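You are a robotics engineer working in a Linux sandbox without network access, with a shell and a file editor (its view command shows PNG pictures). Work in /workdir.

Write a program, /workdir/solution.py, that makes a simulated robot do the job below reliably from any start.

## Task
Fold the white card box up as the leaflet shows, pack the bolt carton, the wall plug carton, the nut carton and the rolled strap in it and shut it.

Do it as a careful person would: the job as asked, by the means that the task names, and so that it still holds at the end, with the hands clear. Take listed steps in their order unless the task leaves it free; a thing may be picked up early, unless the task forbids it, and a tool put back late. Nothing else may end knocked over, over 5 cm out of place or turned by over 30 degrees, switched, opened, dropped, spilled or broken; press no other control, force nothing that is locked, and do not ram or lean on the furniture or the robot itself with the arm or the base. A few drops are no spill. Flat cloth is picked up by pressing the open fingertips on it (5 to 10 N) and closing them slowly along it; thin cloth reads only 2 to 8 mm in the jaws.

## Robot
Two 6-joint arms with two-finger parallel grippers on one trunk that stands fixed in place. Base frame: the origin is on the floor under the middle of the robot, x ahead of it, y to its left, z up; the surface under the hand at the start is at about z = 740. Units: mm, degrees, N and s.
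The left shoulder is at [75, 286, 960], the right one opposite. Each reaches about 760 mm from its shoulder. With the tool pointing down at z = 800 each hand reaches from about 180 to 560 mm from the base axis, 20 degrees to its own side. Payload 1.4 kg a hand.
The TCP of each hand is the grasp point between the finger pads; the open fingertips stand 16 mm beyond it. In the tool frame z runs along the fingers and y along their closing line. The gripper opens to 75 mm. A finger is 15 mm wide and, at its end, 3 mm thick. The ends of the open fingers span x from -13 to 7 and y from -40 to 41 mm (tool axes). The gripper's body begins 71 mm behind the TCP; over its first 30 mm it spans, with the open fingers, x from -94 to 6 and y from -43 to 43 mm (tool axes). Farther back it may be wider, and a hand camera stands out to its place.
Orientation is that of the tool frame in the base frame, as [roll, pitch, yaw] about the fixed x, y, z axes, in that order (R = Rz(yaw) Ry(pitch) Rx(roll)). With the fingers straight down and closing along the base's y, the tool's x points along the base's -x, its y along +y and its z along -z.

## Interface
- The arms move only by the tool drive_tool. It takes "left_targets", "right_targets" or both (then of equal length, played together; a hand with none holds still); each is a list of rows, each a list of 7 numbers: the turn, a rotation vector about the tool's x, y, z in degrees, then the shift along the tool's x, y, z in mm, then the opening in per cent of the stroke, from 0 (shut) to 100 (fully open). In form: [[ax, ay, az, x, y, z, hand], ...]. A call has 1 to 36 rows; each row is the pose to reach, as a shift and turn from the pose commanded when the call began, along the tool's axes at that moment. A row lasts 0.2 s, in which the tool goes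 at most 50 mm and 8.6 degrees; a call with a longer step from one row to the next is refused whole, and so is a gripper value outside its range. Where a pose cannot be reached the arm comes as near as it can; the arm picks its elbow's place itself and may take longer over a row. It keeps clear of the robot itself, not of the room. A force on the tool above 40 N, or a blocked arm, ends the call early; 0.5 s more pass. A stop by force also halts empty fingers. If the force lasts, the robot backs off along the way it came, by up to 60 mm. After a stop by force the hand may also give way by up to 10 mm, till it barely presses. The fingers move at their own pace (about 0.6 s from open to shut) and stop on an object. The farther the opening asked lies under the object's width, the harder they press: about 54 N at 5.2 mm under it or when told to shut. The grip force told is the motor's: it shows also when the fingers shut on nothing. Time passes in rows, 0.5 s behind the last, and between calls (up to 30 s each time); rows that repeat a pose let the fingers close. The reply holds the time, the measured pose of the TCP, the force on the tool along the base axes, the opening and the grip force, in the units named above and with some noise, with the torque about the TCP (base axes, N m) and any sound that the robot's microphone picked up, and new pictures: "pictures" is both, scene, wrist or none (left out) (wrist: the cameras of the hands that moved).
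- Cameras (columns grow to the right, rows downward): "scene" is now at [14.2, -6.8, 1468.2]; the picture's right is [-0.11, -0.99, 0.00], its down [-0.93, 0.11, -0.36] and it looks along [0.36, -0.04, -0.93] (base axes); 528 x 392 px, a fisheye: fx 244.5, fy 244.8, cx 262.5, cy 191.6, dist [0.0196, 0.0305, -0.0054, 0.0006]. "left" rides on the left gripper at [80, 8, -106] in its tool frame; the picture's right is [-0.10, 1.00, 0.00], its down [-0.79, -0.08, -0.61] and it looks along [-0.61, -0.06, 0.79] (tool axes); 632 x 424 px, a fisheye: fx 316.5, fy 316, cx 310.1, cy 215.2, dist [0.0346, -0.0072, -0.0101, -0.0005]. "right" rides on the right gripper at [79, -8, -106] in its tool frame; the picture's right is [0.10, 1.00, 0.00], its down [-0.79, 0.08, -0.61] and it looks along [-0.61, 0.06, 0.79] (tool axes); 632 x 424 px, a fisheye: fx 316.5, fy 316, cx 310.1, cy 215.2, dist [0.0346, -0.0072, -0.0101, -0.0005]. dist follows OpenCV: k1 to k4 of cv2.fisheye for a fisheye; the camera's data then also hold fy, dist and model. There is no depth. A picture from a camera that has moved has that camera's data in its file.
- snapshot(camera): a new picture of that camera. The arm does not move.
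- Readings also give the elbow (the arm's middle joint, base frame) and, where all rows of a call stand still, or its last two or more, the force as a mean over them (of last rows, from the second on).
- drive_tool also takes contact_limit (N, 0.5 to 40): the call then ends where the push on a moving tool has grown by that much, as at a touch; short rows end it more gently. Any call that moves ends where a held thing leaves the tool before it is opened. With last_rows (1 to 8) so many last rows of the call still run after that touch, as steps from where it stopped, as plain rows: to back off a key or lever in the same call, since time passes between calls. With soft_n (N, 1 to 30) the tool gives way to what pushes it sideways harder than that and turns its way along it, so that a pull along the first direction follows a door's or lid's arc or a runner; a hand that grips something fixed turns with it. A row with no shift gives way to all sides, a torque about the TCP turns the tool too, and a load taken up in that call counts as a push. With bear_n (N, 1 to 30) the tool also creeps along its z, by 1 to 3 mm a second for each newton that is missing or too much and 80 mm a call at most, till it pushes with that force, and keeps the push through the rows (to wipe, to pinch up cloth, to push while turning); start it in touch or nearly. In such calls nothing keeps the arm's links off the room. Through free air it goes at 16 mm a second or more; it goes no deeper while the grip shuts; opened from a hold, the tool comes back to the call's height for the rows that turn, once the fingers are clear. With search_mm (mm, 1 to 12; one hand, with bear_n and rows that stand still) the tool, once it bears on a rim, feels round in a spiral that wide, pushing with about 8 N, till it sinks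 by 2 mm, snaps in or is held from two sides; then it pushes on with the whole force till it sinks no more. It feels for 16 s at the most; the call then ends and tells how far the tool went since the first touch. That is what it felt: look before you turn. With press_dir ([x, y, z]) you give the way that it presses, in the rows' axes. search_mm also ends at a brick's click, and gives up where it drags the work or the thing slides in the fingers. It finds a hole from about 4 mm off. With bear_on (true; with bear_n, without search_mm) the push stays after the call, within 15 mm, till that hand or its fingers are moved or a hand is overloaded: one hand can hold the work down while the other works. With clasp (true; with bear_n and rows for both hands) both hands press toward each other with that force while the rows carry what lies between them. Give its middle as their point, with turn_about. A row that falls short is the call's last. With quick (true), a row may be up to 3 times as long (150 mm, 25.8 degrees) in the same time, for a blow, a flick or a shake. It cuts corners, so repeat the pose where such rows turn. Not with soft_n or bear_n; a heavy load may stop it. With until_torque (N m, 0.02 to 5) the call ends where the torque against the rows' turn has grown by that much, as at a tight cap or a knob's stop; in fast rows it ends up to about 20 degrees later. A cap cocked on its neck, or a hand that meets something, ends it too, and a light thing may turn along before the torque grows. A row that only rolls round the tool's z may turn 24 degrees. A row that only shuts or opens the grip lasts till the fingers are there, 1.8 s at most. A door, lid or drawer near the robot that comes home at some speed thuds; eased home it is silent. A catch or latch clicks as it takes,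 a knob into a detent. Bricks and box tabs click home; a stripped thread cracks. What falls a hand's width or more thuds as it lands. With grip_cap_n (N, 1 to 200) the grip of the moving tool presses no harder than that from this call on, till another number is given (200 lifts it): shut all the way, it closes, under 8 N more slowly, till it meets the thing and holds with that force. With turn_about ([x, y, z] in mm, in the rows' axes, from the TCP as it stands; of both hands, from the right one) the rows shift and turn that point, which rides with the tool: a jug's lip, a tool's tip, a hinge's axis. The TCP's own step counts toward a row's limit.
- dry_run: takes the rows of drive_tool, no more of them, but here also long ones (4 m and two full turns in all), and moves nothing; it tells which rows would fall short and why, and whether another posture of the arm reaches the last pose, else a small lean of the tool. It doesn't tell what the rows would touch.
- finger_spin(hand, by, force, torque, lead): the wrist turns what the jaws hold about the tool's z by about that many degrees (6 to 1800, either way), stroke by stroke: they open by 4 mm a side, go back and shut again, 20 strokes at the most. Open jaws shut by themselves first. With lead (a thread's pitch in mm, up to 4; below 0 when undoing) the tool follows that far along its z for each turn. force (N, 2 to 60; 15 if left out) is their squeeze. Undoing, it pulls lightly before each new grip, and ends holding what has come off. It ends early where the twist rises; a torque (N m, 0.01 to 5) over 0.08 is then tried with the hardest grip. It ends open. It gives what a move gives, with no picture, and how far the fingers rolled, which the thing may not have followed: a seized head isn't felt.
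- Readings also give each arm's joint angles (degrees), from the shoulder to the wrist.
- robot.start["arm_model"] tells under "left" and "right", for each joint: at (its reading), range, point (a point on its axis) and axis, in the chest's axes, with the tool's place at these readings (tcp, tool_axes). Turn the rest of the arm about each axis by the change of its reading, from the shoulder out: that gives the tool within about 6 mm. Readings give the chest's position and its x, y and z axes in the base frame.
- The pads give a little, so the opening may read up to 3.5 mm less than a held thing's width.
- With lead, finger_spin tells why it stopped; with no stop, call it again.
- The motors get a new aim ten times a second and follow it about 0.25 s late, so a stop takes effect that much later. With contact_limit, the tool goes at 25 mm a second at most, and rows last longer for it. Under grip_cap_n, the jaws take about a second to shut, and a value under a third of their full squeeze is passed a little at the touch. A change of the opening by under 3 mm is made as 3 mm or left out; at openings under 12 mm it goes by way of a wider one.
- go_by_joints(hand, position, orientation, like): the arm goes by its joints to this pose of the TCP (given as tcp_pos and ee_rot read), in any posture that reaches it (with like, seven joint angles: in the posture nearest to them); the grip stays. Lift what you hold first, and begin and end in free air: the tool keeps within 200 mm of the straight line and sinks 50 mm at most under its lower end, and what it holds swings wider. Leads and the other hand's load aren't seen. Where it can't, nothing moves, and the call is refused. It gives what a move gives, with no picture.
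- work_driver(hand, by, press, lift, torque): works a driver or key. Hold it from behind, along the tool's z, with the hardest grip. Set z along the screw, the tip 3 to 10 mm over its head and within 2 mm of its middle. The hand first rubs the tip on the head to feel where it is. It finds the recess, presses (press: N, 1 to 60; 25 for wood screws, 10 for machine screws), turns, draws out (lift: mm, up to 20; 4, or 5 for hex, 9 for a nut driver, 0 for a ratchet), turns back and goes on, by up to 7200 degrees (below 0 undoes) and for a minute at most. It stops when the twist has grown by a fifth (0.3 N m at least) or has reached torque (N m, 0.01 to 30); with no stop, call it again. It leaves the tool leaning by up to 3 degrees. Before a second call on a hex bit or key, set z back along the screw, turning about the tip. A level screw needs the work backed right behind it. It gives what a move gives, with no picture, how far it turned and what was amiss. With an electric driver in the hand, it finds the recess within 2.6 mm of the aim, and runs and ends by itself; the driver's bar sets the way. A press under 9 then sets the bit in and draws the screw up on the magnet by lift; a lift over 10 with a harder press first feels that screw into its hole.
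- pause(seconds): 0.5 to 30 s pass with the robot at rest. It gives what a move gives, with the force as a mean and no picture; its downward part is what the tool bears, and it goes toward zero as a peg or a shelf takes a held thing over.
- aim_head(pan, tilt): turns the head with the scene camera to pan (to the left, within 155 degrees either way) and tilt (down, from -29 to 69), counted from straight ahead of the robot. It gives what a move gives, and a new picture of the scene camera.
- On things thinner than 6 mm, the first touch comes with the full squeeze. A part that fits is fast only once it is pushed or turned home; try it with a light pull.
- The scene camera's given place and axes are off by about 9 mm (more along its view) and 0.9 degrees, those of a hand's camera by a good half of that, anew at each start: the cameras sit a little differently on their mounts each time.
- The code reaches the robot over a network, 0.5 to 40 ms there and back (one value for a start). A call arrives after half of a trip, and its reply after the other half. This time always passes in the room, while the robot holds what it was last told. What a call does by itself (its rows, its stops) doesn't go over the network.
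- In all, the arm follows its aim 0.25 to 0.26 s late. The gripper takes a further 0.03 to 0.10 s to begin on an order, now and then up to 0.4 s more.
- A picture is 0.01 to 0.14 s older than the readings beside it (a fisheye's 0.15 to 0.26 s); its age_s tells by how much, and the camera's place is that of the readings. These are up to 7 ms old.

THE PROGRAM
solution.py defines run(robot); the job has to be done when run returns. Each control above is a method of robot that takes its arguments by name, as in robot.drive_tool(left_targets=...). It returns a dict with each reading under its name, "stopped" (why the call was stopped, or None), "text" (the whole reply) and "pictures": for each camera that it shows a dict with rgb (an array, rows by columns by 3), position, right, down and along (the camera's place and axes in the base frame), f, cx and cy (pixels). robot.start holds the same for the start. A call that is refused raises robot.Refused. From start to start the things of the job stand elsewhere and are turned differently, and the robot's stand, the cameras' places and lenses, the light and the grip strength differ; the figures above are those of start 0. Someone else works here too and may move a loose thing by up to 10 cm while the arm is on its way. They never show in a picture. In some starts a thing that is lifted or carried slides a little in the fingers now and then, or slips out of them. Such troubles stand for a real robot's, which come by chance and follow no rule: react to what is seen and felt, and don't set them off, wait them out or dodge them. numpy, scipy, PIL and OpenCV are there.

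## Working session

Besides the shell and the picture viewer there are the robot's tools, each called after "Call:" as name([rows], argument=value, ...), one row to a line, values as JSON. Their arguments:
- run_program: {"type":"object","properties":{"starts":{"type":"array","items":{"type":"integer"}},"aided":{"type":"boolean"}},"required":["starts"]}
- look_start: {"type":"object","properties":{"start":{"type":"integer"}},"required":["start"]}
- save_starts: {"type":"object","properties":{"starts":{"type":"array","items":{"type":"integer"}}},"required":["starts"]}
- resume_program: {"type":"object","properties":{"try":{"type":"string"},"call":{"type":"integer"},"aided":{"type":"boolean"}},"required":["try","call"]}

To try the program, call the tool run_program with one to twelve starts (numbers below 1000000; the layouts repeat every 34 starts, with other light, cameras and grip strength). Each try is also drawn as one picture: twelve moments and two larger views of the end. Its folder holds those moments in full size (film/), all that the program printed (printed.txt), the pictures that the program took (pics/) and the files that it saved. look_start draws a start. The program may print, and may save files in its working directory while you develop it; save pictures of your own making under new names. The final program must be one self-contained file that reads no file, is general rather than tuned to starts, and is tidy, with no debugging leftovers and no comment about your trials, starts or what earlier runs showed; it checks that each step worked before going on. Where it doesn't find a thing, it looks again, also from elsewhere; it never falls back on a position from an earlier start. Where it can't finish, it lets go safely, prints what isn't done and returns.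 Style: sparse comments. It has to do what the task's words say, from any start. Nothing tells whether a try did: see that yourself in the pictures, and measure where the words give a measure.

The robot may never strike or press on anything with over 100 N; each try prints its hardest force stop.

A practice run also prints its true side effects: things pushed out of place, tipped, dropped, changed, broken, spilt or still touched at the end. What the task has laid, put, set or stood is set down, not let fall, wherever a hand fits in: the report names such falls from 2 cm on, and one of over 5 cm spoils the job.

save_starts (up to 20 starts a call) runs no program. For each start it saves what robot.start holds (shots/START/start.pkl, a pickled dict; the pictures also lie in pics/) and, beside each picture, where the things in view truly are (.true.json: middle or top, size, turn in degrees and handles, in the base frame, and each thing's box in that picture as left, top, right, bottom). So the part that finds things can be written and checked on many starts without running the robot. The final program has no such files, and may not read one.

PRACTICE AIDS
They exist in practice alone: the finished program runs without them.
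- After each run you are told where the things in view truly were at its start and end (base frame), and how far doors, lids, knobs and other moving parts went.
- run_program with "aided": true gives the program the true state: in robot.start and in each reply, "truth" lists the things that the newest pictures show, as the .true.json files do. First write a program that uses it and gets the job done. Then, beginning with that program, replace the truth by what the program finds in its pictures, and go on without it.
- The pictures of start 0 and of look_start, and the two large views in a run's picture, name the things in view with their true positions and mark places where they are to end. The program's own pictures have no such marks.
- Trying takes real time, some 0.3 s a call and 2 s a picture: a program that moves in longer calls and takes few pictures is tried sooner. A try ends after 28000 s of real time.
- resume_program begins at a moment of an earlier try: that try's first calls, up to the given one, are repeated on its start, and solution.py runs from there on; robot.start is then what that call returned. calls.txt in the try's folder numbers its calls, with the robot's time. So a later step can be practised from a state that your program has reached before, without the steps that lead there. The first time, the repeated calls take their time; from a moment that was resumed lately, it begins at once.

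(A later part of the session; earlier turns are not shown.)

```bash
cd /workdir; cut -c1-220 runs/122_start700/notes.txt | head -150
```

```text
[278] == pack clock 609.0
[283] pack rs q 85 0.78 [369  87  37   0] err [-5.   0.9  0.2 -0. ] wall=89(90) top=88(87) inner=91(93) back=30(29) lid=25 flap=59 ns=89(89) nfe=91(90) nbe=89(88) nw=85(84) fs=90(89) ffe=88 fbe=88(88) fw=85
[284] search_item<pack spot bolt carton scene False False
[286] search_item<pack spot bolt carton scene [ 498. -137.  752.] ('err', array([-3.8,  3. ,  0.5]), 1, 'tilt', 0)
[287] search_item<pack spot wall plug carton scene [ 571. -122.  752.] ('err', array([-5. ,  3.4,  0.5]), -2, 'tilt', 0)
[288] search_item<pack spot nut carton scene [ 639. -174.  752.] ('err', array([-6.1,  4.9,  0.5]), -8, 'tilt', 0)
[289] search_item<pack spot rolled strap scene [ 705. -103.  752.] ('err', array([-5.3,  5.3,  0.5]), -87, 'tilt', 0)
[291] hover<hover<pick_up spot bolt carton right [ 501. -141.  752.] ('err', array([-1. , -1. ,  0.5]), -2, 'tilt', 0)
[291] hover<hover<pick_up spot wall plug carton right [ 573. -130.  752.] ('err', array([-3.4, -4.8,  0.5]), 1, 'tilt', 0)
[291] hover<hover<pick_up spot nut carton right False False
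[291] hover<hover<pick_up spot rolled strap right False False
[291] INJECT grasp bolt carton
[294] SLIP bolt carton 50
[297] check<pack spot bolt carton right [ 502. -143.  752.] ('err', array([-2.3, -2.5,  0.5]), 0, 'tilt', 0)
[299] hover<hover<pick_up spot bolt carton right [ 502. -142.  752.] ('err', array([-2.3, -1.3,  0.5]), 0, 'tilt', 0)
[299] hover<hover<pick_up spot wall plug carton right [ 572. -127.  752.] ('err', array([-4.3, -1.7,  0.5]), 1, 'tilt', 0)
[299] hover<hover<pick_up spot nut carton right False False
[299] hover<hover<pick_up spot rolled strap right False False
[302] SLIP bolt carton 2
[306] carry<pack r q 46 0.72 [369  86  37   0] err [-4.8 -0.1  0.5 -0. ]
[306] INJECT place bolt carton
[311] check<pack spot bolt carton right [385.  63. 743.] ('err', array([-8.8, -4.6,  0.5]), -1, 'tilt', 0)
[311] OFF bolt carton 21.4
[313] hover<hover<pick_up spot bolt carton right [391.  67. 743.] ('err', array([-3.2, -0.6,  0.5]), 1, 'tilt', 0)
[313] hover<hover<pick_up spot wall plug carton right False False
[313] hover<hover<pick_up spot nut carton right False False
[313] hover<hover<pick_up spot rolled strap right False False
[316] SLIP bolt carton 2
[319] carry<pack r q 46 0.70 [369  86  38   0] err [-4.7 -0.1  0.5  0. ]
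[324] check<pack spot bolt carton right [368.  51. 744.] ('err', array([-5.4, -0.5,  0.5]), 0, 'tilt', 0)
[324] OFF bolt carton 2.4
[326] hover<hover<pull spot wall plug carton right [ 568. -123.  752.] ('err', array([-8.3,  2.3,  0.5]), -2, 'tilt', 0)
[326] hover<hover<pull spot nut carton right False False
[326] hover<hover<pull spot rolled strap right False False
[326]   LOW elbow/gap/limit/plate/block pull<carry<pack right [ 72.  496.3  29.4  66.    2.2] [14.5 54.9 75.  31.2 89.1 87.7]
[327]   LOW elbow/gap/limit/plate/block pull<carry<pack right [ 75.3 487.3  31.3  66.   -1.8] [  8.   38.2 104.9  19.9  88.   80.3]
[332] pull<carry<pack spot wall plug carton right [ 499. -186.  752.] ('err', array([-6.4,  0.3,  0.5]), -2, 'tilt', 0)
[333] check<pack spot wall plug carton right [ 499. -186.  752.] ('err', array([-6.4,  0.3,  0.5]), -2, 'tilt', 0)
[336] hover<hover<pick_up spot wall plug carton right [ 503. -189.  752.] ('err', array([-1.6, -2.9,  0.5]), -2, 'tilt', 0)
[336] hover<hover<pick_up spot nut carton right False False
[336] hover<hover<pick_up spot rolled strap right False False
[336] INJECT grasp wall plug carton
[339] SLIP wall plug carton 26
[342] check<pack spot wall plug carton right [ 502. -189.  752.] ('err', array([-2.7, -2.8,  0.5]), 0, 'tilt', 0)
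[344] hover<hover<pick_up spot wall plug carton right [ 504. -190.  752.] ('err', array([-1.1, -4. ,  0.5]), 0, 'tilt', 0)
[344] hover<hover<pick_up spot nut carton right False False
[344] hover<hover<pick_up spot rolled strap right False False
[347] SLIP wall plug carton 4
[351] carry<pack r q 56 0.77 [368  85  37   0] err [-6.1 -1.   0.4  0. ]
[351] INJECT place wall plug carton
[356] check<pack spot wall plug carton right [326.  91. 744.] ('err', array([-5.7, -3. ,  1.2]), 2, 'tilt', 0)
[356] OFF wall plug carton 16.4
[358] hover<hover<pick_up spot wall plug carton right [328.  93. 744.] ('err', array([-4.5, -0.6,  1.2]), 0, 'tilt', 0)
[358] hover<hover<pick_up spot nut carton right False False
[358] hover<hover<pick_up spot rolled strap right False False
[361] SLIP wall plug carton 4
[364] carry<pack r q 60 0.74 [368  85  37   0] err [-6.3 -0.9  0.4  0. ]
[369] check<pack spot wall plug carton right [316.  82. 744.] ('err', array([-6.7, -2.3,  0.7]), -1, 'tilt', 0)
[369] OFF wall plug carton 2.5
[371] hover<hover<pull spot nut carton right [ 635. -174.  752.] ('err', array([-10.1,   4.9,   0.5]), -2, 'tilt', 0)
[371] hover<hover<pull spot rolled strap right [ 697. -108.  752.] ('err', array([-13.5,   0.3,   0.5]), -87, 'tilt', 0)
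[371]   LOW elbow/gap/limit/plate/block pull<carry<pack right [ 68.2 509.   28.7  66.   -1.8] [ 7.9 59.6 71.  21.7 88.5 87.8]
[372]   LOW elbow/gap/limit/plate/block pull<carry<pack right [ 71.3 472.1  29.8  66.   -2.7] [  9.3  33.9 119.3   1.1  89.4  88.2]
[377] pull<carry<pack spot nut carton right [ 499. -189.  752.] ('err', array([-7.6, -0.9,  0.5]), 1, 'tilt', 0)
[378] check<pack spot nut carton right [ 499. -189.  752.] ('err', array([-7.6, -0.9,  0.5]), 1, 'tilt', 0)
[381] hover<hover<pick_up spot nut carton right [ 506. -192.  752.] ('err', array([-0.8, -3.7,  0.5]), -2, 'tilt', 0)
[381] hover<hover<pick_up spot rolled strap right False False
[381] INJECT grasp nut carton
[384] SLIP nut carton 22
[387] check<pack spot nut carton right [ 505. -191.  752.] ('err', array([-3.7, -3.4,  0.5]), -3, 'tilt', 0)
[389] hover<hover<pick_up spot nut carton right [ 506. -190.  752.] ('err', array([-2.9, -1.8,  0.5]), 0, 'tilt', 0)
[389] hover<hover<pick_up spot rolled strap right False False
[392] SLIP nut carton 2
[396] carry<pack r q 45 0.85 [368  85  37   0] err [-5.7 -1.3  0.3  0. ]
[396] INJECT place nut carton
[396]   LOW elbow/gap/limit/plate/block lower<lower<carry right [ 22.6 231.7   4.6  66.  174.7] [53.5 71.9 38.  55.6 99.  33.6]
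[399]   LOW elbow/gap/limit/plate/block lift<carry<pack right [ 18.5 231.9   0.5  66.  157.1] [53.5 72.7 18.5 75.  99.  33.4]
[401] check<pack spot nut carton right [392. 141. 744.] ('err', array([1.8, 6.5, 1. ]), 0, 'tilt', 0)
[401] OFF nut carton 32.7
[402] check<pack spot nut carton right [384. 135. 744.] ('err', array([-5.8,  0.5,  1. ]), 0, 'tilt', 0)
[402] OFF nut carton 23.0
[403] check<pack spot nut carton right [385. 136. 744.] ('err', array([-4.6,  1.7,  1. ]), 0, 'tilt', 0)
[403] OFF nut carton 24.7
[404] check<pack spot nut carton right [385. 136. 744.] ('err', array([-4.6,  1.7,  1. ]), 0, 'tilt', 0)
[404] OFF nut carton 24.7
[404]   LOW elbow/gap/limit/plate/block travel<hover<hover right [ 20.2 234.    2.2  66.   17.2] [12.3 65.4 57.1  9.4 86.2 90.4]
[406] hover<hover<pull spot rolled strap right [ 697. -105.  752.] ('err', array([-13.5,   3.1,   0.5]), -87, 'tilt', 0)
[406]   LOW elbow/gap/limit/plate/block pull<carry<pack right [ 57.2 507.3  27.6  66.   -3.4] [12.9 71.5 57.6  8.6 87.2 88.7]
[407]   LOW elbow/gap/limit/plate/block pull<carry<pack right [ 57.9 470.6  30.   66.   -4.4] [  6.8  36.2 132.1 -28.7  83.3  83. ]
[412] pull<carry<pack spot rolled strap right False False
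[413] search_item<pull<carry spot rolled strap scene [ 674. -168.  752.] ('err', array([  8.9,   4.7, -11.5]), 82, 'tilt', 90)
[414] check<pack spot rolled strap right [ 665. -173.  752.] ('err', array([  0.5,   0.3, -11.5]), 82, 'tilt', 90)
[416] hover<hover<pull spot rolled strap right [ 664. -174.  752.] ('err', array([ -0.7,  -0.9, -11.5]), 82, 'tilt', 90)
[416]   LOW elbow/gap/limit/plate/block pull<carry<pack right [ 65.3 509.2  28.3  66.   -2.5] [ 7.  63.5 67.3 16.2 89.  88.2]
[417]   LOW elbow/gap/limit/plate/block pull<carry<pack right [ 67.6 468.4  29.2  66.   -3.5] [  9.3  33.7 125.3 -10.4  89.3  88.8]
[422] pull<carry<pack spot rolled strap right [ 437. -185.  752.] ('err', array([-6.6,  1.7,  0.5]), 30, 'tilt', 0)
[423] check<pack spot rolled strap right [ 437. -186.  752.] ('err', array([-6.6,  1.3,  0.5]), 30, 'tilt', 0)
[425] hover<hover<pick_up spot rolled strap right [ 443. -193.  741.] ('err', array([ -0.6,  -5.5, -11.3]), 30, 'tilt', 0)
[425]   LOW elbow/gap/limit/plate/block pick_up<carry<pack right [ 99.3 424.9  35.6  66.   -2.5] [ 20.1  39.9 102.3  32.9 114.   81.5]
[426]   LOW elbow/gap/limit/plate/block grip<pick_up<carry right [102.3 436.8  36.5  66.   -1.1] [ 20.1  39.9 102.3  32.9 114.   81.5]
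[427]   LOW elbow/gap/limit/plate/block grip<pick_up<carry right [102.3 436.8  36.5  66.   -2.5] [ 20.1  39.9 102.3  32.9 114.   81.5]
[428]   LOW elbow/gap/limit/plate/block lift<pick_up<carry right [ 96.6 429.8  36.5  66.   -2.5] [ 20.1  30.9  96.6  47.  114.   81.5]
[430] check<pack spot rolled strap right [ 443. -181.  753.] ('err', array([-9. ,  1.5,  0.7]), 28, 'tilt', 0)
[432] hover<hover<pick_up spot rolled strap right [ 443. -183.  753.] ('err', array([-9. , -1.3,  0.7]), 28, 'tilt', 0)
[437] carry<pack r q 36 0.74 [369  85  37   0] err [-4.6 -0.8 -0.   0. ]
[437] INJECT place rolled strap
[442] check<pack spot rolled strap right [444. 107. 744.] ('err', array([-6. , -2.4,  0.8]), -9, 'tilt', 0)
[442] OFF rolled strap 15.5
[444] hover<hover<pick_up spot rolled strap right [444. 109. 744.] ('err', array([-5.6,  0.4,  0.8]), -9, 'tilt', 0)
[446] hover<hover<pick_up spot rolled strap right [446. 107. 744.] ('err', array([-3.6, -2.4,  0.8]), -9, 'tilt', 0)
[448] hover<hover<pick_up spot rolled strap right [444. 109. 744.] ('err', array([-6.4,  0.4,  0.8]), -9, 'tilt', 0)
[450] hover<hover<pick_up spot rolled strap right [446. 107. 744.] ('err', array([-4.4, -2.4,  0.8]), -9, 'tilt', 0)
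[450] FAILED Failed('the rolled strap does not keep still') 
[452] == pack clock 935.9
[454] approach<take_wall<seize r q 51 0.74 [373  85  37   0] err [-4.1  0.5  0.   0. ]
[461] pack rs q 73 0.68 [376  87  38   0] err [-4.4  0.4  0.5  0. ]
[462] search_item<pack spot rolled strap scene [449. 115. 744.] ('err', array([-3.9,  3. ,  0.8]), -10, 'tilt', 0)
[462] OFF rolled strap 18.1
[463] check<pack spot rolled strap right [465. 131. 744.] ('err', array([11.7, 19.4,  0.8]), -10, 'tilt', 0)
[465] hover<hover<pull spot rolled strap right [447. 114. 744.] ('err', array([-5.5,  2.2,  0.8]), -10, 'tilt', 0)
[467] hover<hover<pull spot rolled strap right [447. 115. 744.] ('err', array([-5.9,  3. ,  0.8]), -10, 'tilt', 0)
[468]   LOW elbow/gap/limit/plate/block pull<carry<pack right [ 73.4 274.8  31.6  66.   -1.8] [ 4.6 44.1 99.1 17.7 75.9 52.4]
[469]   LOW elbow/gap/limit/plate/block pull<carry<pack right [ 99.  505.   64.7  66.    2.5] [ 5.1 43.9 99.  17.5 73.  53.3]
[473] pull<carry<pack spot rolled strap right [ 495. -177.  741.] ('err', array([-6.6, -0.3, -2.5]), 0, 'tilt', 0)
[474] check<pack spot rolled strap right [ 495. -177.  741.] ('err', array([-6.6,  0.1, -2.5]), 0, 'tilt', 0)
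[476] hover<hover<pick_up spot rolled strap right [ 496. -178.  741.] ('err', array([-5.8, -1.1, -2.5]), 0, 'tilt', 0)
[476]   LOW elbow/gap/limit/plate/block pick_up<carry<pack right [ 97.8 500.4  66.3  66.   -2.5] [ 16.8  42.  100.   14.2  97.2  17.8]
[477]   !! pick_up<carry<pack stopped in row 5 (right hand): the force on the tool changed by as much as was asked; the commanded pose now lies on the row's line, as far along as t
[480] check<pack spot rolled strap right [ 495. -178.  741.] ('err', array([-7. , -1.1, -2.5]), 0, 'tilt', 0)
[483] hover<hover<pick_up spot rolled strap right [ 497. -178.  741.] ('err', array([-5. , -1.1, -2.5]), 0, 'tilt', 0)
[483]   LOW elbow/gap/limit/plate/block pick_up<carry<pack right [ 97.8 501.1  66.3  66.   -2.5] [16.7 42.1 99.8 14.4 97.4 17.8]
[484]   !! pick_up<carry<pack stopped in row 2 (right hand): the force on the tool changed by as much as was asked; the commanded pose now lies on the row's line, as far along as t
[487] check<pack spot rolled strap right [ 496. -179.  741.] ('err', array([-5.8, -1.5, -2.5]), 0, 'tilt', 0)
[490] hover<hover<pick_up spot rolled strap right [ 496. -179.  741.] ('err', array([-6.2, -1.5, -2.5]), 0, 'tilt', 0)
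[490]   LOW elbow/gap/limit/plate/block pick_up<carry<pack right [ 97.8 499.9  66.3  66.   -2.5] [ 16.9  41.9 100.2  14.2  96.3  17.8]
[491]   !! pick_up<carry<pack stopped in row 5 (right hand): the force on the tool changed by as much as was asked; the commanded pose now lies on the row's line, as far along as t
[494] check<pack spot rolled strap right [ 496. -179.  741.] ('err', array([-6.2, -1.5, -2.5]), 0, 'tilt', 0)
[497] hover<hover<pick_up spot rolled strap right [ 497. -179.  741.] ('err', array([-5.4, -2.3, -2.5]), 0, 'tilt', 0)
[497]   LOW elbow/gap/limit/plate/block pick_up<carry<pack right [ 97.8 500.5  66.3  66.   -2.5] [ 16.6  42.  100.   14.2  97.2  18. ]
[498]   !! pick_up<carry<pack stopped in row 6 (right hand): the force on the tool changed by as much as was asked; the commanded pose now lies on the row's line, as far along as t
[501] check<pack spot rolled strap right [ 495. -179.  741.] ('err', array([-7.4, -2.3, -2.5]), 0, 'tilt', 0)
[504] hover<hover<pick_up spot rolled strap right [ 497. -178.  741.] ('err', array([-4.6, -1.1, -2.5]), 0, 'tilt', 0)
[504]   LOW elbow/gap/limit/plate/block pick_up<carry<pack right [ 97.8 500.4  66.3  66.   -2.5] [17.1 42.2 99.6 14.4 97.5 18. ]
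[505]   !! pick_up<carry<pack stopped in row 5 (right hand): the force on the tool changed by as much as was asked; the commanded pose now lies on the row's line, as far along as t
[508] check<pack spot rolled strap right [ 497. -178.  741.] ('err', array([-5. , -1.1, -2.5]), 0, 'tilt', 0)
[511] hover<hover<pick_up spot rolled strap right [ 498. -177.  741.] ('err', array([-3.8,  0.1, -2.5]), 0, 'tilt', 0)
[511]   LOW elbow/gap/limit/plate/block pick_up<carry<pack right [ 97.2 498.7  66.   66.   -2.5] [17.3 42.4 99.3 14.6 97.5 18.4]
[512]   !! pick_up<carry<pack stopped in row 3 (right hand): the force on the tool changed by as much as was asked; the commanded pose now lies on the row's line, as far along as t
[515] check<pack spot rolled strap right [ 496. -180.  741.] ('err', array([-6.2, -2.7, -2.5]), 0, 'tilt', 0)
[518] hover<hover<pick_up spot rolled strap right [ 495. -181.  741.] ('err', array([-6.6, -3.5, -2.5]), 0, 'tilt', 0)
```

View /workdir/runs/122_start700/film.png

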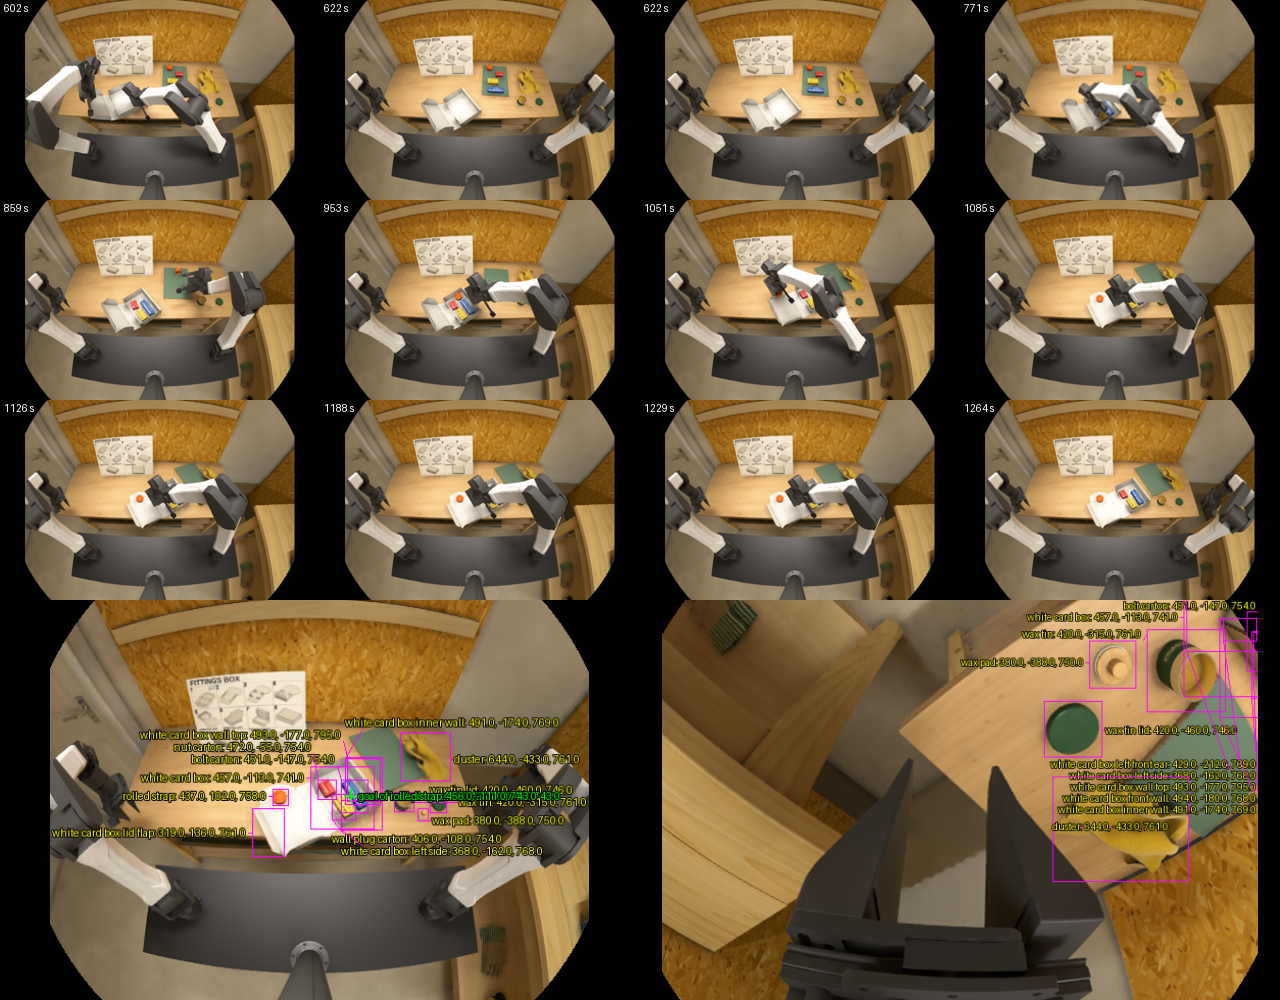

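```bash
cd /workdir; grep -l "'tilt', 9" runs/1[01]*/notes.txt runs/12*/notes.txt 2>/dev/null | head -20; echo; grep "rolled strap" runs/117_start700/notes.txt | cut -c1-200 | head -20; cat src/e_job.py
```

```text
runs/122_start700/notes.txt

[6] take_stock<survey spot rolled strap scene [693. -78. 754.] ('err', array([-16.7,  30.1,   1.8]), -87, 'tilt', 0)
[66] take_stock<prepare spot rolled strap scene [ 703. -106.  753.] ('err', array([-7.4,  2.5,  1. ]), -87, 'tilt', 0)
[289] search_item<pack spot rolled strap scene [ 705. -103.  752.] ('err', array([-5.3,  5.3,  0.5]), -87, 'tilt', 0)
[291] hover<pick_up<carry spot rolled strap right False False
[304] hover<pull<carry spot rolled strap right False False
[314] hover<pick_up<carry spot rolled strap right False False
[327] hover<pull<carry spot rolled strap right [ 698. -107.  752.] ('err', array([-12.3,   1.1,   0.5]), -87, 'tilt', 0)
[337] hover<pick_up<carry spot rolled strap right False False
[350] hover<pull<carry spot rolled strap right [ 696. -104.  752.] ('err', array([-13.5,   4.3,   0.5]), -87, 'tilt', 0)
[356] pull<carry<pack spot rolled strap right [ 496. -189.  752.] ('err', array([-8.8,  0.1,  0.5]), -86, 'tilt', 0)
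[357] check<pack spot rolled strap right [ 496. -189.  752.] ('err', array([-8.8,  0.1,  0.5]), -86, 'tilt', 0)
[359] hover<pick_up<carry spot rolled strap right [ 496. -187.  752.] ('err', array([-8.8,  2.5,  0.5]), -86, 'tilt', 0)
[370] check<pack spot rolled strap right [431. 102. 744.] ('err', array([-4.3, -2.5,  0.6]), 1, 'tilt', 0)


# The state of the job

PARKED = np.array([-45, 15, 100, 60, 90, 0.0])


def between(q0, q1, step=7):
    return list(np.linspace(q0, q1, int(np.abs(q1 - q0).max() / step) + 2)[1:])


def solid(outline, height):
    return [np.vstack([outline, outline + height * UP])]


def better(fit, bolder):
    return bolder if bolder[0] > fit[0] + 5 else fit


class Job:
    """The robot, and what it knows of the box and the bench."""

    def __init__(self, robot):
        self.robot, self.now = robot, dict(robot.start)
        self.belief = Belief()
        self.arms = self.left, self.right = Arm(self, 'left'), Arm(self, 'right')
        self.white, self.items, self.unpacked = {}, {}, list(ITEMS)
        self.edge = self.board = self.grasp = self.carried = None
        self.clicks = self.stops = 0
        self.buckle = np.zeros(3)

    def call(self, control, **arguments):
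        reply = dict(getattr(self.robot, control)(**arguments))
        self.clicks += str(reply.get('heard')).count('click')
        stops = int(re.match(r'\d+', str(reply.get('stops so far', self.stops)))[0])
        if stops > self.stops:
            self.stops, reply['stopped'] = stops, reply.get('stopped') or 'stopped by force'
        self.now.update(reply)
        return reply

    def wait(self, seconds):
        if self.call('pause', seconds=seconds)['stopped']:
            for arm in self.arms:
                arm.resync()
                arm.adrift = True
            raise Stopped('an arm was stopped by force')

    @property
    def frame(self):
        return self.belief.frame

    @property
    def angles(self):
        return self.belief.angles

    def at(self, p, R, point=TIP):
        """Tool pose from a place and axes in the box's frame."""
        return self.frame @ place(p, R, point)

    def along(self, v):
        return self.frame[:3, :3] @ v

    # Seeing

    def drift(self, arm, q):
        """The slack in an arm's joints is new after a long move."""
        keep = np.exp(-np.abs(q - arm.seen_at).max() / 30 - 0.05)
        self.belief.loosen(arm.h + ' slack', SLACK * np.sqrt(1 - keep ** 2), keep)
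        arm.seen_at = q
        self.trim()

    def trim(self):
        for arm in self.arms:
            arm.set_zero(self.belief[arm.h + ' zero'] + self.belief[arm.h + ' slack'])

    def view(self, camera):
        arm = self.arms[HANDS.index(camera)] if camera in HANDS else None
        view = View(self.call('snapshot', camera=camera)['pictures'][camera], arm)
        if arm:
            self.drift(arm, arm.aimed)
        self.belief.aim_view(view)
        view.mask(np.vstack([a.beads() + [0, 0, 0, 4 * (a is not arm)] for a in self.arms]))
        view.white = self.white.setdefault(camera, view.whitest())
        return view

    def search(self, belief, view, reach, yaws):
        """Sets the box where its outline matches the white in the picture."""
        shape = [apply(T, np.c_[PANELS[name][3], np.full(len(PANELS[name][3]), CARD)])
                 for name, T in unfold(turn(PIVOT, ACROSS, belief['tilt']), belief.angles).items()]
        _, T = view.find('card', shape, belief.footing[:3, 3], reach, 6, yaws, 24)
        belief.reset('box', [*T[:2, 3], yaw_of(T)], [9, 9, 2.5])

    def fit(self, prior, views, cases):
        """Best fit over the ranges of the unknown angles: support, share of the edges seen, and the belief."""
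        best = None
        for case in cases:
            for values in itertools.product(*[np.linspace(a, b, int((b - a + 14) / 15) + 1) for a, b in case.values()]):
                belief = prior.copy()
                for (name, (a, b)), value in zip(case.items(), values):
                    belief.reset(name, value, 6 if b > a else 2)
                trial = *belief.fit(views), belief
                best = trial if best is None or trial[0] > best[0] else best
        return best

    def look(self, *cameras, stray=1.0, unknown={}, loose={}):
        """Takes pictures and brings the belief up to date. `unknown` gives a range for each crease that may
        lie anywhere in it, or a list of such cases; `loose` a spread for those that may have shifted a little."""
        views = [self.view(camera) for camera in cameras]
        cases = unknown if isinstance(unknown, list) else [unknown]
        self.belief.loosen('box', [stray, stray, stray / 2.5])
        for name, spread in loose.items():
            self.belief.loosen(name, spread)
        support, share, belief = self.fit(self.belief, views, cases)
        was, leeway = self.belief['box'][:2], 25 + 3 * self.belief.spread('box')[0]
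        if share < 0.35:
            wider = self.belief.copy()
            for name, spread in {'box': [8, 8, 2], **dict.fromkeys(loose, 8)}.items():
                wider.loosen(name, spread)
            support, share, belief = better((support, share, belief), self.fit(wider, views, cases))
        if share < 0.5 and (self.carried or not any(arm.busy for arm in self.arms)):
            if 'scene' not in cameras:
                views.append(self.view('scene'))
                support, share, belief = self.fit(self.belief, views, cases)
            moved = self.belief.copy()
            for name in cases[0]:
                moved[name] = belief[name]
            self.search(moved, next(v for v in views if not v.arm), 150, moved['box'][2] + np.arange(-48, 49, 6))
            support, share, belief = better((support, share, belief), self.fit(moved, views, cases))
        if share > 0.25 or unknown:
            self.belief = belief
        for view in views:
            self.belief.aim_view(view)
        self.trim()
        if np.linalg.norm(self.belief['box'][:2] - was) > leeway:
            raise Failed('the box has been moved')

    def spot(self, name, view, at, reach):
        """Looks for an item in a picture, and notes it if it is there."""
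        outline, bench = ITEMS[name][0], self.belief['bench']
        yaws = np.arange(0, 180, 9) if len(outline) == 4 else [0]
        cell = 2 if view.arm else 3.5
        at = [*at[:2], min(at[2], bench + BOARD_HEIGHT)]
        score, T = view.find(name, solid(outline, ITEM_HEIGHT), at, reach, cell, yaws, 9)
        if score < 0.5 or T[0, 3] > self.edge + BENCH_DEPTH:
            return False
        grid = np.c_[np.mgrid[-80:81:5, -50:51:5].reshape(2, -1).T, np.zeros(33 * 21)]
        around = view.project(apply(T, grid[np.abs(outline_distance(outline[:, :2], grid[:, :2]) - 14) < 9]))
        board, wood = ((sample(view.likeness(ground), around, 0) > 0).sum() for ground in ('board', 'wood'))
        inside = outline_distance(PANELS['floor'][3], apply(inv(self.frame), T[None, :3, 3])[:, :2])[0] < 0
        z = bench + (CARD if inside else BOARD_HEIGHT * (board > 0.7 * wood))
        if abs(z - T[2, 3]) > 1:
            score, T = view.find(name, solid(outline, ITEM_HEIGHT), [*T[:2, 3], z], 40, cell, yaws, 9)
        self.items[name] = T
        return True

    # Moving

    def blocks(self):
        """Outline and top of what stands on the bench, and of the leaflet behind it."""
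        bench, found = self.belief['bench'], []
        if self.board is not None:
            outline = apply(self.board, BOARD)[:, :2]
            found += [(outline, bench + BOARD_HEIGHT),
                      (rectangle(600, 600)[:, :2] + [self.edge + 300, outline[:, 1].min() - 320], bench + 50)]
            leaflet = rectangle(200, 900)[:, :2] + [self.edge + 462, outline[:, 1].max() + 480]
            found += [(leaflet + [0.36 * z, 0], bench + z + 60) for z in range(0, 300, 60)]
        return found + self.item_blocks()

    def item_blocks(self, but=None):
        return [(apply(T, ITEMS[name][0])[:, :2], T[2, 3] + ITEM_HEIGHT)
                for name, T in self.items.items() if name != but]

    def clearance(self, arm, q, opening, scene):
        balls, (poses, other, blocks) = arm_beads(arm.chain, q, opening), scene
        height = (balls[:, 2] - balls[:, 3]).min() - self.belief['bench']
        return np.array([min(card_gaps(balls, poses).values()), bead_gap(balls, other),
                         min(height, plate_gap(balls)), block_gap(balls, blocks)])

    def travel(self, arm, T, opening):
        """Takes a hand to a pose through free air, as low as is safe."""
        arm.verify()
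        q1 = arm.reach(T)
        self.drift(arm, q1)
        q0, scene = arm.aimed, (unfold(self.frame, self.angles), arm.other.beads(), self.blocks())
        ends = np.minimum(self.clearance(arm, q0, arm.opening, scene), self.clearance(arm, q1, opening, scene))
        need, best = np.minimum(ends - 3, [14, 30, 10, 14]), None
        for height in (0, 45, 80, 120, 170, 230, 290):
            vias = [arm.chain.ik(pose(UP * max(0, self.belief['bench'] + height - apply(G, TIP)[2])) @ G, q)[0]
                    for G, q in ((arm.goal, q0), (T, q1))]
            vias = np.clip(vias, arm.chain.lo + 5, arm.chain.hi - 5)
            legs = between(q0, vias[0], 3), between(*vias), between(vias[1], q1, 3)
            gaps = [arm.opening] * len(legs[0]) + list(np.linspace(arm.opening, opening, len(legs[1])))
            gaps += [opening] * len(legs[2])
            way = sum(legs, [])
            short = min((self.clearance(arm, q, gap, scene) - need).min() for q, gap in zip(way, gaps))
            if best is None or short > best[0]:
                best = short, way, gaps
            if short >= 0:
                break
        arm.move([arm.chain.fk(q)[0] for q in best[1][:-1]] + [T], best[2], step=45, still=2)
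        arm.anchor()
        if apart(arm.goal, T)[0] > 25:
            raise Failed(f'the {arm.h} arm is held up by the robot itself')

    def approach(self, arm, target, opening, *cameras, **sight):
        """Travels to the pose that target() gives and looks from there, again if that shifts the pose."""
        for _ in range(3):
            T = target()
            self.travel(arm, T, opening)
            self.look(arm.h, *cameras, **sight)
            if apart(T, target())[0] < 12:
                return

    def park(self, arm):
        self.travel(arm, arm.chain.fk(PARKED)[0], 36)

    def back_off(self, arm):
        arm.aimed, self.carried = arm.joints, None
        arm.move(arm.goal, arm.gap + 14 if 1 < arm.gap < 60 else None, point=arm.point, still=3)
        arm.move(pose(15 * UP) @ arm.goal @ pose([0, 0, -25]), still=1)

    def insist(self, what, arm, act, check, tries=4):
        """Acts until the check passes."""
        for attempt in range(tries):
            try:
                act(attempt)
            except Stopped:
                self.back_off(arm)
            if check():
                return
        raise Failed(what)
```

```bash
cd /workdir; cat src/c_arm.py; cat src/b_model.py
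```

```text
# The arms

TIP = np.array([0.0, 0.0, 16.0])
STROKE = 75.0
SOFT = np.array([0.19, 0.19, 0.19, 2.3, 3.0, 5.7])  # give of the motors, degrees per N m
FLEX = np.array([0.1, 0.08, 0.05, 0.6, 0.6, 0.8])  # give beyond the motors, which no reading shows
DRAG = np.array([0.1, 0.38, 0.33, 0.5, 0.5, 0.4])  # lag from friction, degrees
PLAY = np.array([0.11, 0.08, 0.03, 0.1, 0.1, 0.12])


def aim(lean, heading, camera):
    """Tool axes: leaning from straight down toward heading, with the camera's side toward the azimuth `camera`."""
    return rot(rz(heading) @ [0, -lean, 0]) @ rz(camera - 180) @ DOWN


def place(p, R, point=TIP):
    """Tool pose that puts its `point` at p."""
    return pose(np.asarray(p, float) - R @ point, R)


class Arm:
    """One arm. Poses given to it are true ones; `zero` holds the errors of its joint readings."""

    def __init__(self, job, h):
        self.job, self.h = job, h
        self.chain = Chain(job.now, h)
        self.zero = np.zeros(6)
        self.opening = min(STROKE, job.now[h + '_opening'])
        self.point, self.adrift, self.recovering = TIP, False, False
        self.resync()
        self.seen_at = self.aimed

    def resync(self):
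        self.cmd, self.push, self.drag = read_pose(self.job.now, self.h), np.zeros(3), np.zeros(6)
        self.aimed = self.joints

    def set_zero(self, zero):
        self.aimed, self.zero = self.aimed + zero - self.zero, zero

    @property
    def other(self):
        return self.job.arms[self.h == 'left']

    @property
    def busy(self):
        return self.push.any() or self.gap > self.opening + 2

    @property
    def readings(self):
        return np.array(self.job.now[self.h + '_joint angles'])[self.chain.k]

    @property
    def joints(self):
        return self.readings + self.sag(self.readings, self.push, self.point)[0]

    @property
    def tool(self):
        return self.chain.fk(self.joints)[0]

    @property
    def goal(self):
        return self.chain.fk(self.aimed)[0]

    @property
    def force(self):
        return np.array(self.job.now[self.h + '_wrist_force'])

    @property
    def gap(self):
        return self.job.now[self.h + '_opening']

    def beads(self):
        return arm_beads(self.chain, self.joints, self.gap)

    def sag(self, q, push, point):
        """How far the joints lie from their readings, and the torque that the push takes."""
        T, pts, axes = self.chain.fk(q)
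        weight = np.cross(axes, apply(T, [-20, 0, -110]) - pts)[:, 2] * -0.008
        torque = np.cross(axes, apply(T, point) - pts) @ push / 1000
        return self.zero + FLEX * (weight - torque) - PLAY * self.drag / DRAG, torque

    def solve(self, T):
        """Joint angles for a pose, or None."""
        x, y = T[:2, 3] - self.chain.point[0, :2]
        swing = np.degrees(np.arctan2(y, x)) * np.sign(self.chain.axis[0, 2])
        for roll in (0, 80, -80):
            q, miss = self.chain.ik(T, [swing, 40, 90, 40, 90, roll], 60)
            if miss < 0.5:
                return q

    def reach(self, T):
        q = self.solve(T)
        if q is None:
            raise Failed(f'the {self.h} arm cannot reach {T[:3, 3].round()}')
        return q

    def rows(self, path, openings, forces, point, step):
        """Commands that lead through the poses, allowing for the joints' give and friction."""
        rows, q, drag = [], self.aimed, self.drag
        was = self.goal, self.opening, self.push
        for now in zip(path, openings, forces):
            n = int(np.divide(apart(was[0], now[0]), [step, 7]).max()) + 1
            for t in np.arange(1, n + 1) / n:
                T, gap, F = blend(was[0], now[0], t), was[1] + t * (now[1] - was[1]), was[2] + t * (now[2] - was[2])
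                before, (q, miss) = q, self.chain.ik(T, q)
                if miss > 6:
                    self.drag = drag
                    raise Failed(f'the {self.h} arm cannot reach {T[:3, 3].round()}')
                self.drag = np.clip(self.drag + 4 * (q - before), -DRAG, DRAG)
                sag, torque = self.sag(q, F, point)
                command = np.clip(q - sag + SOFT * torque + self.drag, self.chain.lo, self.chain.hi)
                rows.append((self.chain.fk(command)[0], gap))
            was = now
        self.aimed = q
        return rows

    def move(self, path, opening=None, force=(0, 0, 0), point=TIP, step=35, still=0, **limits):
        """Drives through the poses, leaning on the joints so as to push with `force` at `point` there."""
        path = path if isinstance(path, list) else [path]
        if np.ndim(opening) == 0 and opening is not None:
            self.opening = opening
        openings = np.broadcast_to(self.opening if opening is None else opening, len(path))
        forces = np.broadcast_to(np.asarray(force, float), (len(path), 3))
        rows = self.rows(path, openings, forces, point, step)
        self.push, self.point = forces[-1], point
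        self.send(rows + rows[-1:] * still, **limits)

    def play(self, plan, **options):
        """Moves through rows of pose, opening and force."""
        poses, openings, forces = zip(*plan)
        self.move(list(poses), openings, forces, **{'step': 14, **options})

    def grip(self, opening, still=3):
        self.move(self.goal, opening, self.push, self.point, still=still)

    def lift(self, height):
        """Eases off and rises."""
        self.move([self.goal, pose(height * UP) @ self.goal], point=self.point, step=25, still=1)

    def send(self, rows, **limits):
        """Plays commanded poses. A stop lets both arms go slack, so the other one is set to work again."""
        while rows:
            part, last = [], self.cmd
            for G, gap in rows:
                n = int(np.divide(apart(last, G), [48, 8.3]).max()) + 1
                part += [(blend(last, G, (i + 1) / n), gap) for i in range(n)]
                last = G
            part, rows = part[:36], part[36:]
            targets = [[*rotvec(E), *E[:3, 3], float(np.clip(100 * gap / STROKE, 0, 100))]
                       for G, gap in part for E in [inv(self.cmd) @ G]]
            reply = self.job.call('drive_tool', **{self.h + '_targets': targets}, **limits)
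            self.cmd, self.opening = part[-1]
            short = 'out of reach' in reply['text']
            if reply['stopped'] or short:
                self.cmd, self.adrift = read_pose(reply, self.h), True
            if reply['stopped']:
                other = self.other
                held, other.cmd, other.adrift = other.cmd, read_pose(reply, other.h), True
                if other.busy and not self.recovering:
                    other.recovering = True
                    try:
                        other.send([(held, other.opening)] * 2)
                    finally:
                        other.recovering = False
                row = re.search(r'row (\d+)', reply['stopped'])
                if self.job.carried or 'held thing' not in reply['stopped'] or not row:
                    self.resync()
                    raise Stopped(f"the {self.h} arm was {reply['stopped']}")
                rows = part[int(row[1]) - 1:] + rows
            elif short and not rows:
                self.aimed = self.joints

    def verify(self):
        """A free arm that lies far from its command has been stopped between two calls."""
        shift, angle = apart(self.cmd, read_pose(self.job.now, self.h))
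        if not self.busy and (shift > 22 or angle > 4):
            self.resync()
            self.adrift = True

    def anchor(self):
        """After a stop the commanded pose is only roughly known; this sets it anew."""
        if self.adrift:
            self.adrift = False
            angles = Rot.from_matrix(self.cmd[:3, :3]).as_euler('xyz', degrees=True)
            try:
                self.job.call('go_by_joints', hand=self.h, position=self.cmd[:3, 3].tolist(),
                              orientation=angles.tolist(), like=list(self.job.now[self.h + '_joint angles']))
            except self.job.robot.Refused:
                self.adrift = True


# The blank, in its own frame: origin under the middle of the floor, x across, y toward the lid.
CARD = 3.0


def mirrored(half):
    return half + [(-x, y) for x, y in half[::-1]]


def make_panels():
    """name: (parent, point on the crease, crease axis, outline)"""
    p = {'floor': (None, (0, 0), (1, 0), mirrored([(101.5, -76.5), (101.5, 76.5)])),
         'wall': ('floor', (0, -76.6), (-1, 0), mirrored([(98, -129.6), (98, -76.6)])),
         'top': ('wall', (0, -129.6), (-1, 0), mirrored([(98, -136.3), (98, -129.6)])),
         'inner': ('top', (0, -136.3), (-1, 0), mirrored([(40, -187.5), (41, -190), (73, -190), (74, -187.5),
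                                                          (96, -187.5), (98, -136.3)])),
         'back': ('floor', (0, 76.6), (1, 0), mirrored([(98, 76.6), (98, 129.9)])),
         'lid': ('back', (0, 129.9), (1, 0), mirrored([(97, 129.9), (97, 273)])),
         'flap': ('lid', (0, 273), (1, 0), mirrored([(93, 273), (81, 318)]))}
    for s, end in ((-1, 'near'), (1, 'far')):
        def shape(points, t=1):
            points = [(s * x, t * y) for x, y in points]
            return points[::s * t]
        p[end + ' side'] = ('floor', (s * 101.5, 0), (0, -s),
                            shape([(101.5, -74), (154.5, -74), (154.5, 74), (101.5, 74)]))
        for t, which in ((-1, 'front'), (1, 'back')):
            p[f'{end} {which} ear'] = (end + ' side', (0, t * 73.2), (t, 0),
                                       shape([(104, 73.2), (153, 73.2), (153, 113), (143, 132), (104, 132)], t))
        p[end + ' wing'] = ('lid', (s * 97, 0), (0, -s),
                            shape([(97, 135), (110, 139), (122, 150), (133, 166), (142, 186), (142, 249), (97, 266)]))
    return {k: (parent, np.r_[at, CARD / 2], np.r_[axis, 0.0], np.array(outline, float))
            for k, (parent, at, axis, outline) in p.items()}


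PANELS = make_panels()


def unfold(frame, angles):
    """Pose of each panel: it takes points of the flat blank to where they now are."""
    poses = {}
    for name, (parent, at, axis, _) in PANELS.items():
        poses[name] = frame if parent is None else poses[parent] @ turn(at, axis, angles.get(name, 0))
    return poses


def outline_distance(outline, p):
    """Distance of plane points from a polygon, negative inside."""
    a, d = outline, np.roll(outline, -1, 0) - outline
    w = p[:, None] - a
    t = np.clip((w * d).sum(2) / (d * d).sum(1), 0, 1)
    gap = np.linalg.norm(w - t[..., None] * d, axis=2).min(1)
    spans = (w[..., 1] >= 0) != (w[..., 1] >= d[:, 1])
    beyond = (w[..., 0] * d[:, 1] - w[..., 1] * d[:, 0]) * d[:, 1] < 0
    return np.where((spans & beyond).sum(1) % 2, -gap, gap)


def beads(capsules):
    """Rows of x, y, z, radius along capsules."""
    return np.vstack([np.c_[np.linspace(a, b, n), np.linspace(*np.broadcast_to(r, 2), n)]
                      for a, b, r in capsules for n in [int(np.linalg.norm(np.subtract(b, a)) / np.min(r) / 0.8) + 2]])


def hand_beads(T, opening):
    parts = [((x, -32, z), (x, 32, z), 12) for x in (-84, -64, -44, -24, -5) for z in (-82, -93)]
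    parts += [((-44, 0, -110), (-44, 0, -150), 31), ((-10, 0, -112), (75, 0, -122), 11),
              ((88, -6, -118), (88, 6, -118), 20)]
    for s in (-1, 1):
        for z, back in zip((14, 8, 1, -7, -16, -26, -37, -48, -60), (-5, -10, -15, -20, -25, -32, -42, -55, -80)):
            r = 1.5 + 0.125 * (16 - z)
            y = s * (opening / 2 + r)
            parts.append(((7 - r, y, z), (back + r, y, z), r))
    hand = beads(parts)
    return np.c_[apply(T, hand[:, :3]), hand[:, 3]]


def arm_beads(chain, q, opening):
    """Spheres that fill the arm and the hand, in the base frame."""
    T, p, axis = chain.fk(q)
    along = rot(13.7 * axis[2]) @ unit(p[3] - p[2])
    knee = p[3] - 195 * along
    arm = beads([(p[0], p[1], 45), (p[1], p[2], 34), (p[2], knee, 46), (knee, p[3], 28), (p[2], p[3], 28),
                 (p[3] - 6 * axis[3], p[3] + 6 * axis[3], 35), (p[3], p[4], 30),
                 (p[4] - 45 * axis[4], p[4] + 35 * axis[4], 35)])
    return np.vstack([arm, hand_beads(T, opening)])


def bead_gap(a, b):
    return (cdist(a[:, :3], b[:, :3]) - a[:, 3:] - b[:, 3]).min()


def plate_gap(balls):
    """Clearance from the plate that carries the arms."""
    b = balls[balls[:, 3] < 40]
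    return (np.hypot(np.maximum(b[:, 0] - 160, 0), np.maximum(b[:, 2] - 860, 0)) - b[:, 3]).min()


def block_gap(balls, blocks):
    """Least clearance from things on the bench, each given by its outline and its top."""
    return min([(np.hypot(np.maximum(outline_distance(outline, balls[:, :2]), 0), np.maximum(balls[:, 2] - top, 0))
                 - balls[:, 3]).min() for outline, top in blocks], default=999)


def card_gaps(balls, poses):
    """Least clearance between the spheres and each panel."""
    gaps = {}
    for name, T in poses.items():
        p = apply(inv(T), balls[:, :3])
        side = np.maximum(outline_distance(PANELS[name][3], p[:, :2]), 0)
        gaps[name] = (np.hypot(side, np.maximum(np.abs(p[:, 2] - CARD / 2) - CARD / 2, 0)) - balls[:, 3]).min()
    return gaps


def touching(poses, name, point, R, opening=0, tip=(0, 0, 16)):
    """Tool pose with the tip at a panel's point, backed off its outer face until the hand just touches it."""
    out = -poses[name][:3, 2]
    T = pose(apply(poses[name], point) + 70 * out - R @ tip, R)
    for _ in range(12):
        T[:3, 3] -= out * card_gaps(hand_beads(T, opening), {name: poses[name]})[name]
    return T


def rectangle(length, width):
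    return np.array([(1, -1, 0), (1, 1, 0), (-1, 1, 0), (-1, -1, 0)]) * [length / 2, width / 2, 0]


ITEM_HEIGHT, BOARD_HEIGHT, BENCH_DEPTH = 22, 12, 510
BOARD = rectangle(190, 280)
# name: (outline, width in the jaws, place on the box's floor)
ITEMS = {'bolt carton': (rectangle(112, 36), 36, (-22, -26)),
         'wall plug carton': (rectangle(75, 40), 40, (-42, 30)),
         'nut carton': (rectangle(55, 40), 40, (24, 30)),
         'rolled strap': (np.array([rz(a) @ [24, 0, 0] for a in range(0, 360, 20)]), 48, (57, -24))}
```

```bash
cd /workdir; sed -n '/^40[3-9]\|^41[0-3]/p' runs/122_start700/calls.txt | cut -c1-200; ls runs/122_start700/pics | sed -n 1,200p | tr '\n' ' ' | cut -c1-1500; cat dev/pv.py | head -30; cat dev/lg.py | head -30
```

```text
403 841.3 s snapshot
404 841.6 s snapshot
405 848.2 s drive_tool
406 848.2 s snapshot
407 850.7 s drive_tool
408 854.9 s drive_tool
409 855.6 s drive_tool
410 857.1 s drive_tool
411 858.9 s drive_tool
412 858.9 s snapshot
413 859.0 s snapshot
328_right.json 328_right.png 329_scene.json 329_scene.png 330_scene.json 330_scene.png 332_scene.json 332_scene.png 333_scene.json 333_scene.png 334_scene.json 334_scene.png 335_scene.json 335_scene.png 337_right.json 337_right.png 340_right.json 340_right.png 343_right.json 343_right.png 345_right.json 345_right.png 348_right.json 348_right.png 353_right.json 353_right.png 358_right.json 358_right.png 360_right.json 360_right.png 363_right.json 363_right.png 366_right.json 366_right.png 371_right.json 371_right.png 374_right.json 374_right.png 380_right.json 380_right.png 381_right.json 381_right.png 384_right.json 384_right.png 387_right.json 387_right.png 390_right.json 390_right.png 392_right.json 392_right.png 396_right.json 396_right.png 400_right.json 400_right.png 405_right.json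 405_right.png 407_right.json 407_right.png 410_right.json 410_right.png 413_right.json 413_right.png 419_right.json 419_right.png 421_right.json 421_right.png 427_right.json 427_right.png 428_right.json 428_right.png 431_right.json 431_right.png 434_right.json 434_right.png 438_right.json 438_right.png 440_right.json 440_right.png 443_right.json 443_right.png 447_right.json 447_right.png 452_right.json 452_right.png 453_right.json 453_right.png 454_right.json 454_right.png 455_right.json 455_right.png 457_right.json 457_right.png 464_right.json 464_right.png 465_scene.json 465_scene.png 466_right.json 466_right.png 468_right.json 468_right.png 474_right.json 474_right.png 475_right.json 475_ri
"""pv.py run calls... : pictures of those calls with the belief of the following look drawn in"""
import sys
exec(open('/workdir/dev/vt2.py').read())
d=sorted(glob.glob(f'/workdir/runs/{sys.argv[1]}*'))[0]; L,K=pickle.load(open(d+'/log.pkl','rb')); ims=[]
for a in sys.argv[2:]:
    n=int(a.rstrip('r')); l=next(l for l in L if l['n']>=n and l['now'].get('pictures')); cam,pic=list(l['now']['pictures'].items())[0]
    k=next((k for k in K if k['n0']<l['n']<=k['n']),None)
    if k and not a.endswith('r'):
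        s,x,P,arms=k['after'][:4]; b=B0(); b.now=s['now']; b.arms=[Arm(b,h) for h in HANDS]
        for u,w in zip(b.arms,arms): u.__dict__.update(w)
        bel=Belief(); bel.x,bel.P=x,P; ims.append(draw(make_view(b,bel,cam,pic),bel,1.0,f"{l['n']} {l['at']}"))
    else:
        im=pic['rgb'][...,::-1]
        if cam=='scene':
            c=Camera(pic); o=np.clip(c.project(l['frame'][:3,3])-[105,70],0,[317,250]).astype(int); im=cv2.resize(im[o[1]:o[1]+141,o[0]:o[0]+210],None,fx=3,fy=3,interpolation=cv2.INTER_CUBIC)
        else: im=im[::-1,::-1]
        im=im.copy(); cv2.putText(im,f"{l['n']} {l['at']}",(3,14),0,0.5,(0,0,255),1); ims.append(im)
montage(ims,2 if len(ims) in (2,4) else 3)
"""lg.py run from to : per-call listing"""
import sys,glob,pickle,numpy as np
sys.path.insert(0,'/workdir')
exec(open('/workdir/src/a_base.py').read())
np.set_printoptions(suppress=True,linewidth=200,precision=0)
d=sorted(glob.glob(f'/workdir/runs/{sys.argv[1]}*'))[0]; L,K=pickle.load(open(d+'/log.pkl','rb'))
S={'left side':'ns','right side':'fs','left front ear':'nfe','right front ear':'ffe','left back ear':'nbe','right back ear':'fbe','front wall':'wall','wall top':'top','inner wall':'inner','back wall':'back','lid':'lid','lid flap':'flap','left lid wing':'nw','right lid wing':'fw'}
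keys=sys.argv[5].split(',') if len(sys.argv)>5 else S.values()
hs=[h for h in HANDS if h[0] in (sys.argv[4] if len(sys.argv)>4 else 'lr')]
f=lambda v:' '.join('%.0f'%x for x in v)
for l in L:
    if not int(sys.argv[2])<=l['n']<=int(sys.argv[3]): continue
    r=l['now']; out=[l['n'],l['name'][:5],l['at'][:26]]
    if 'left_tcp_pos' in r:
        F=inv(l['frame'])
        for h in hs: out.append(f"{h[0]}: at[{f(apply(F@l['tool'][h],[0,0,16]))}] err[{f(F[:3,:3]@(l['tool'][h][:3,3]-l['want'][h][:3,3]))}] F[{f(F[:3,:3]@r[h+'_wrist_force'])}] gap {r[h+'_opening']:.1f}")
    if r.get('pictures'): out+=list(r['pictures'])+[f"{S[t['name'][15:]]}={t['now']:.0f}" for t in r.get('truth',[]) if 'now' in t and S.get(t['name'][15:]) in keys]
    if r.get('heard'): out.append(r['heard'])
    if r.get('stopped'): out.append(r['stopped'][:50])
    print(*out)
```

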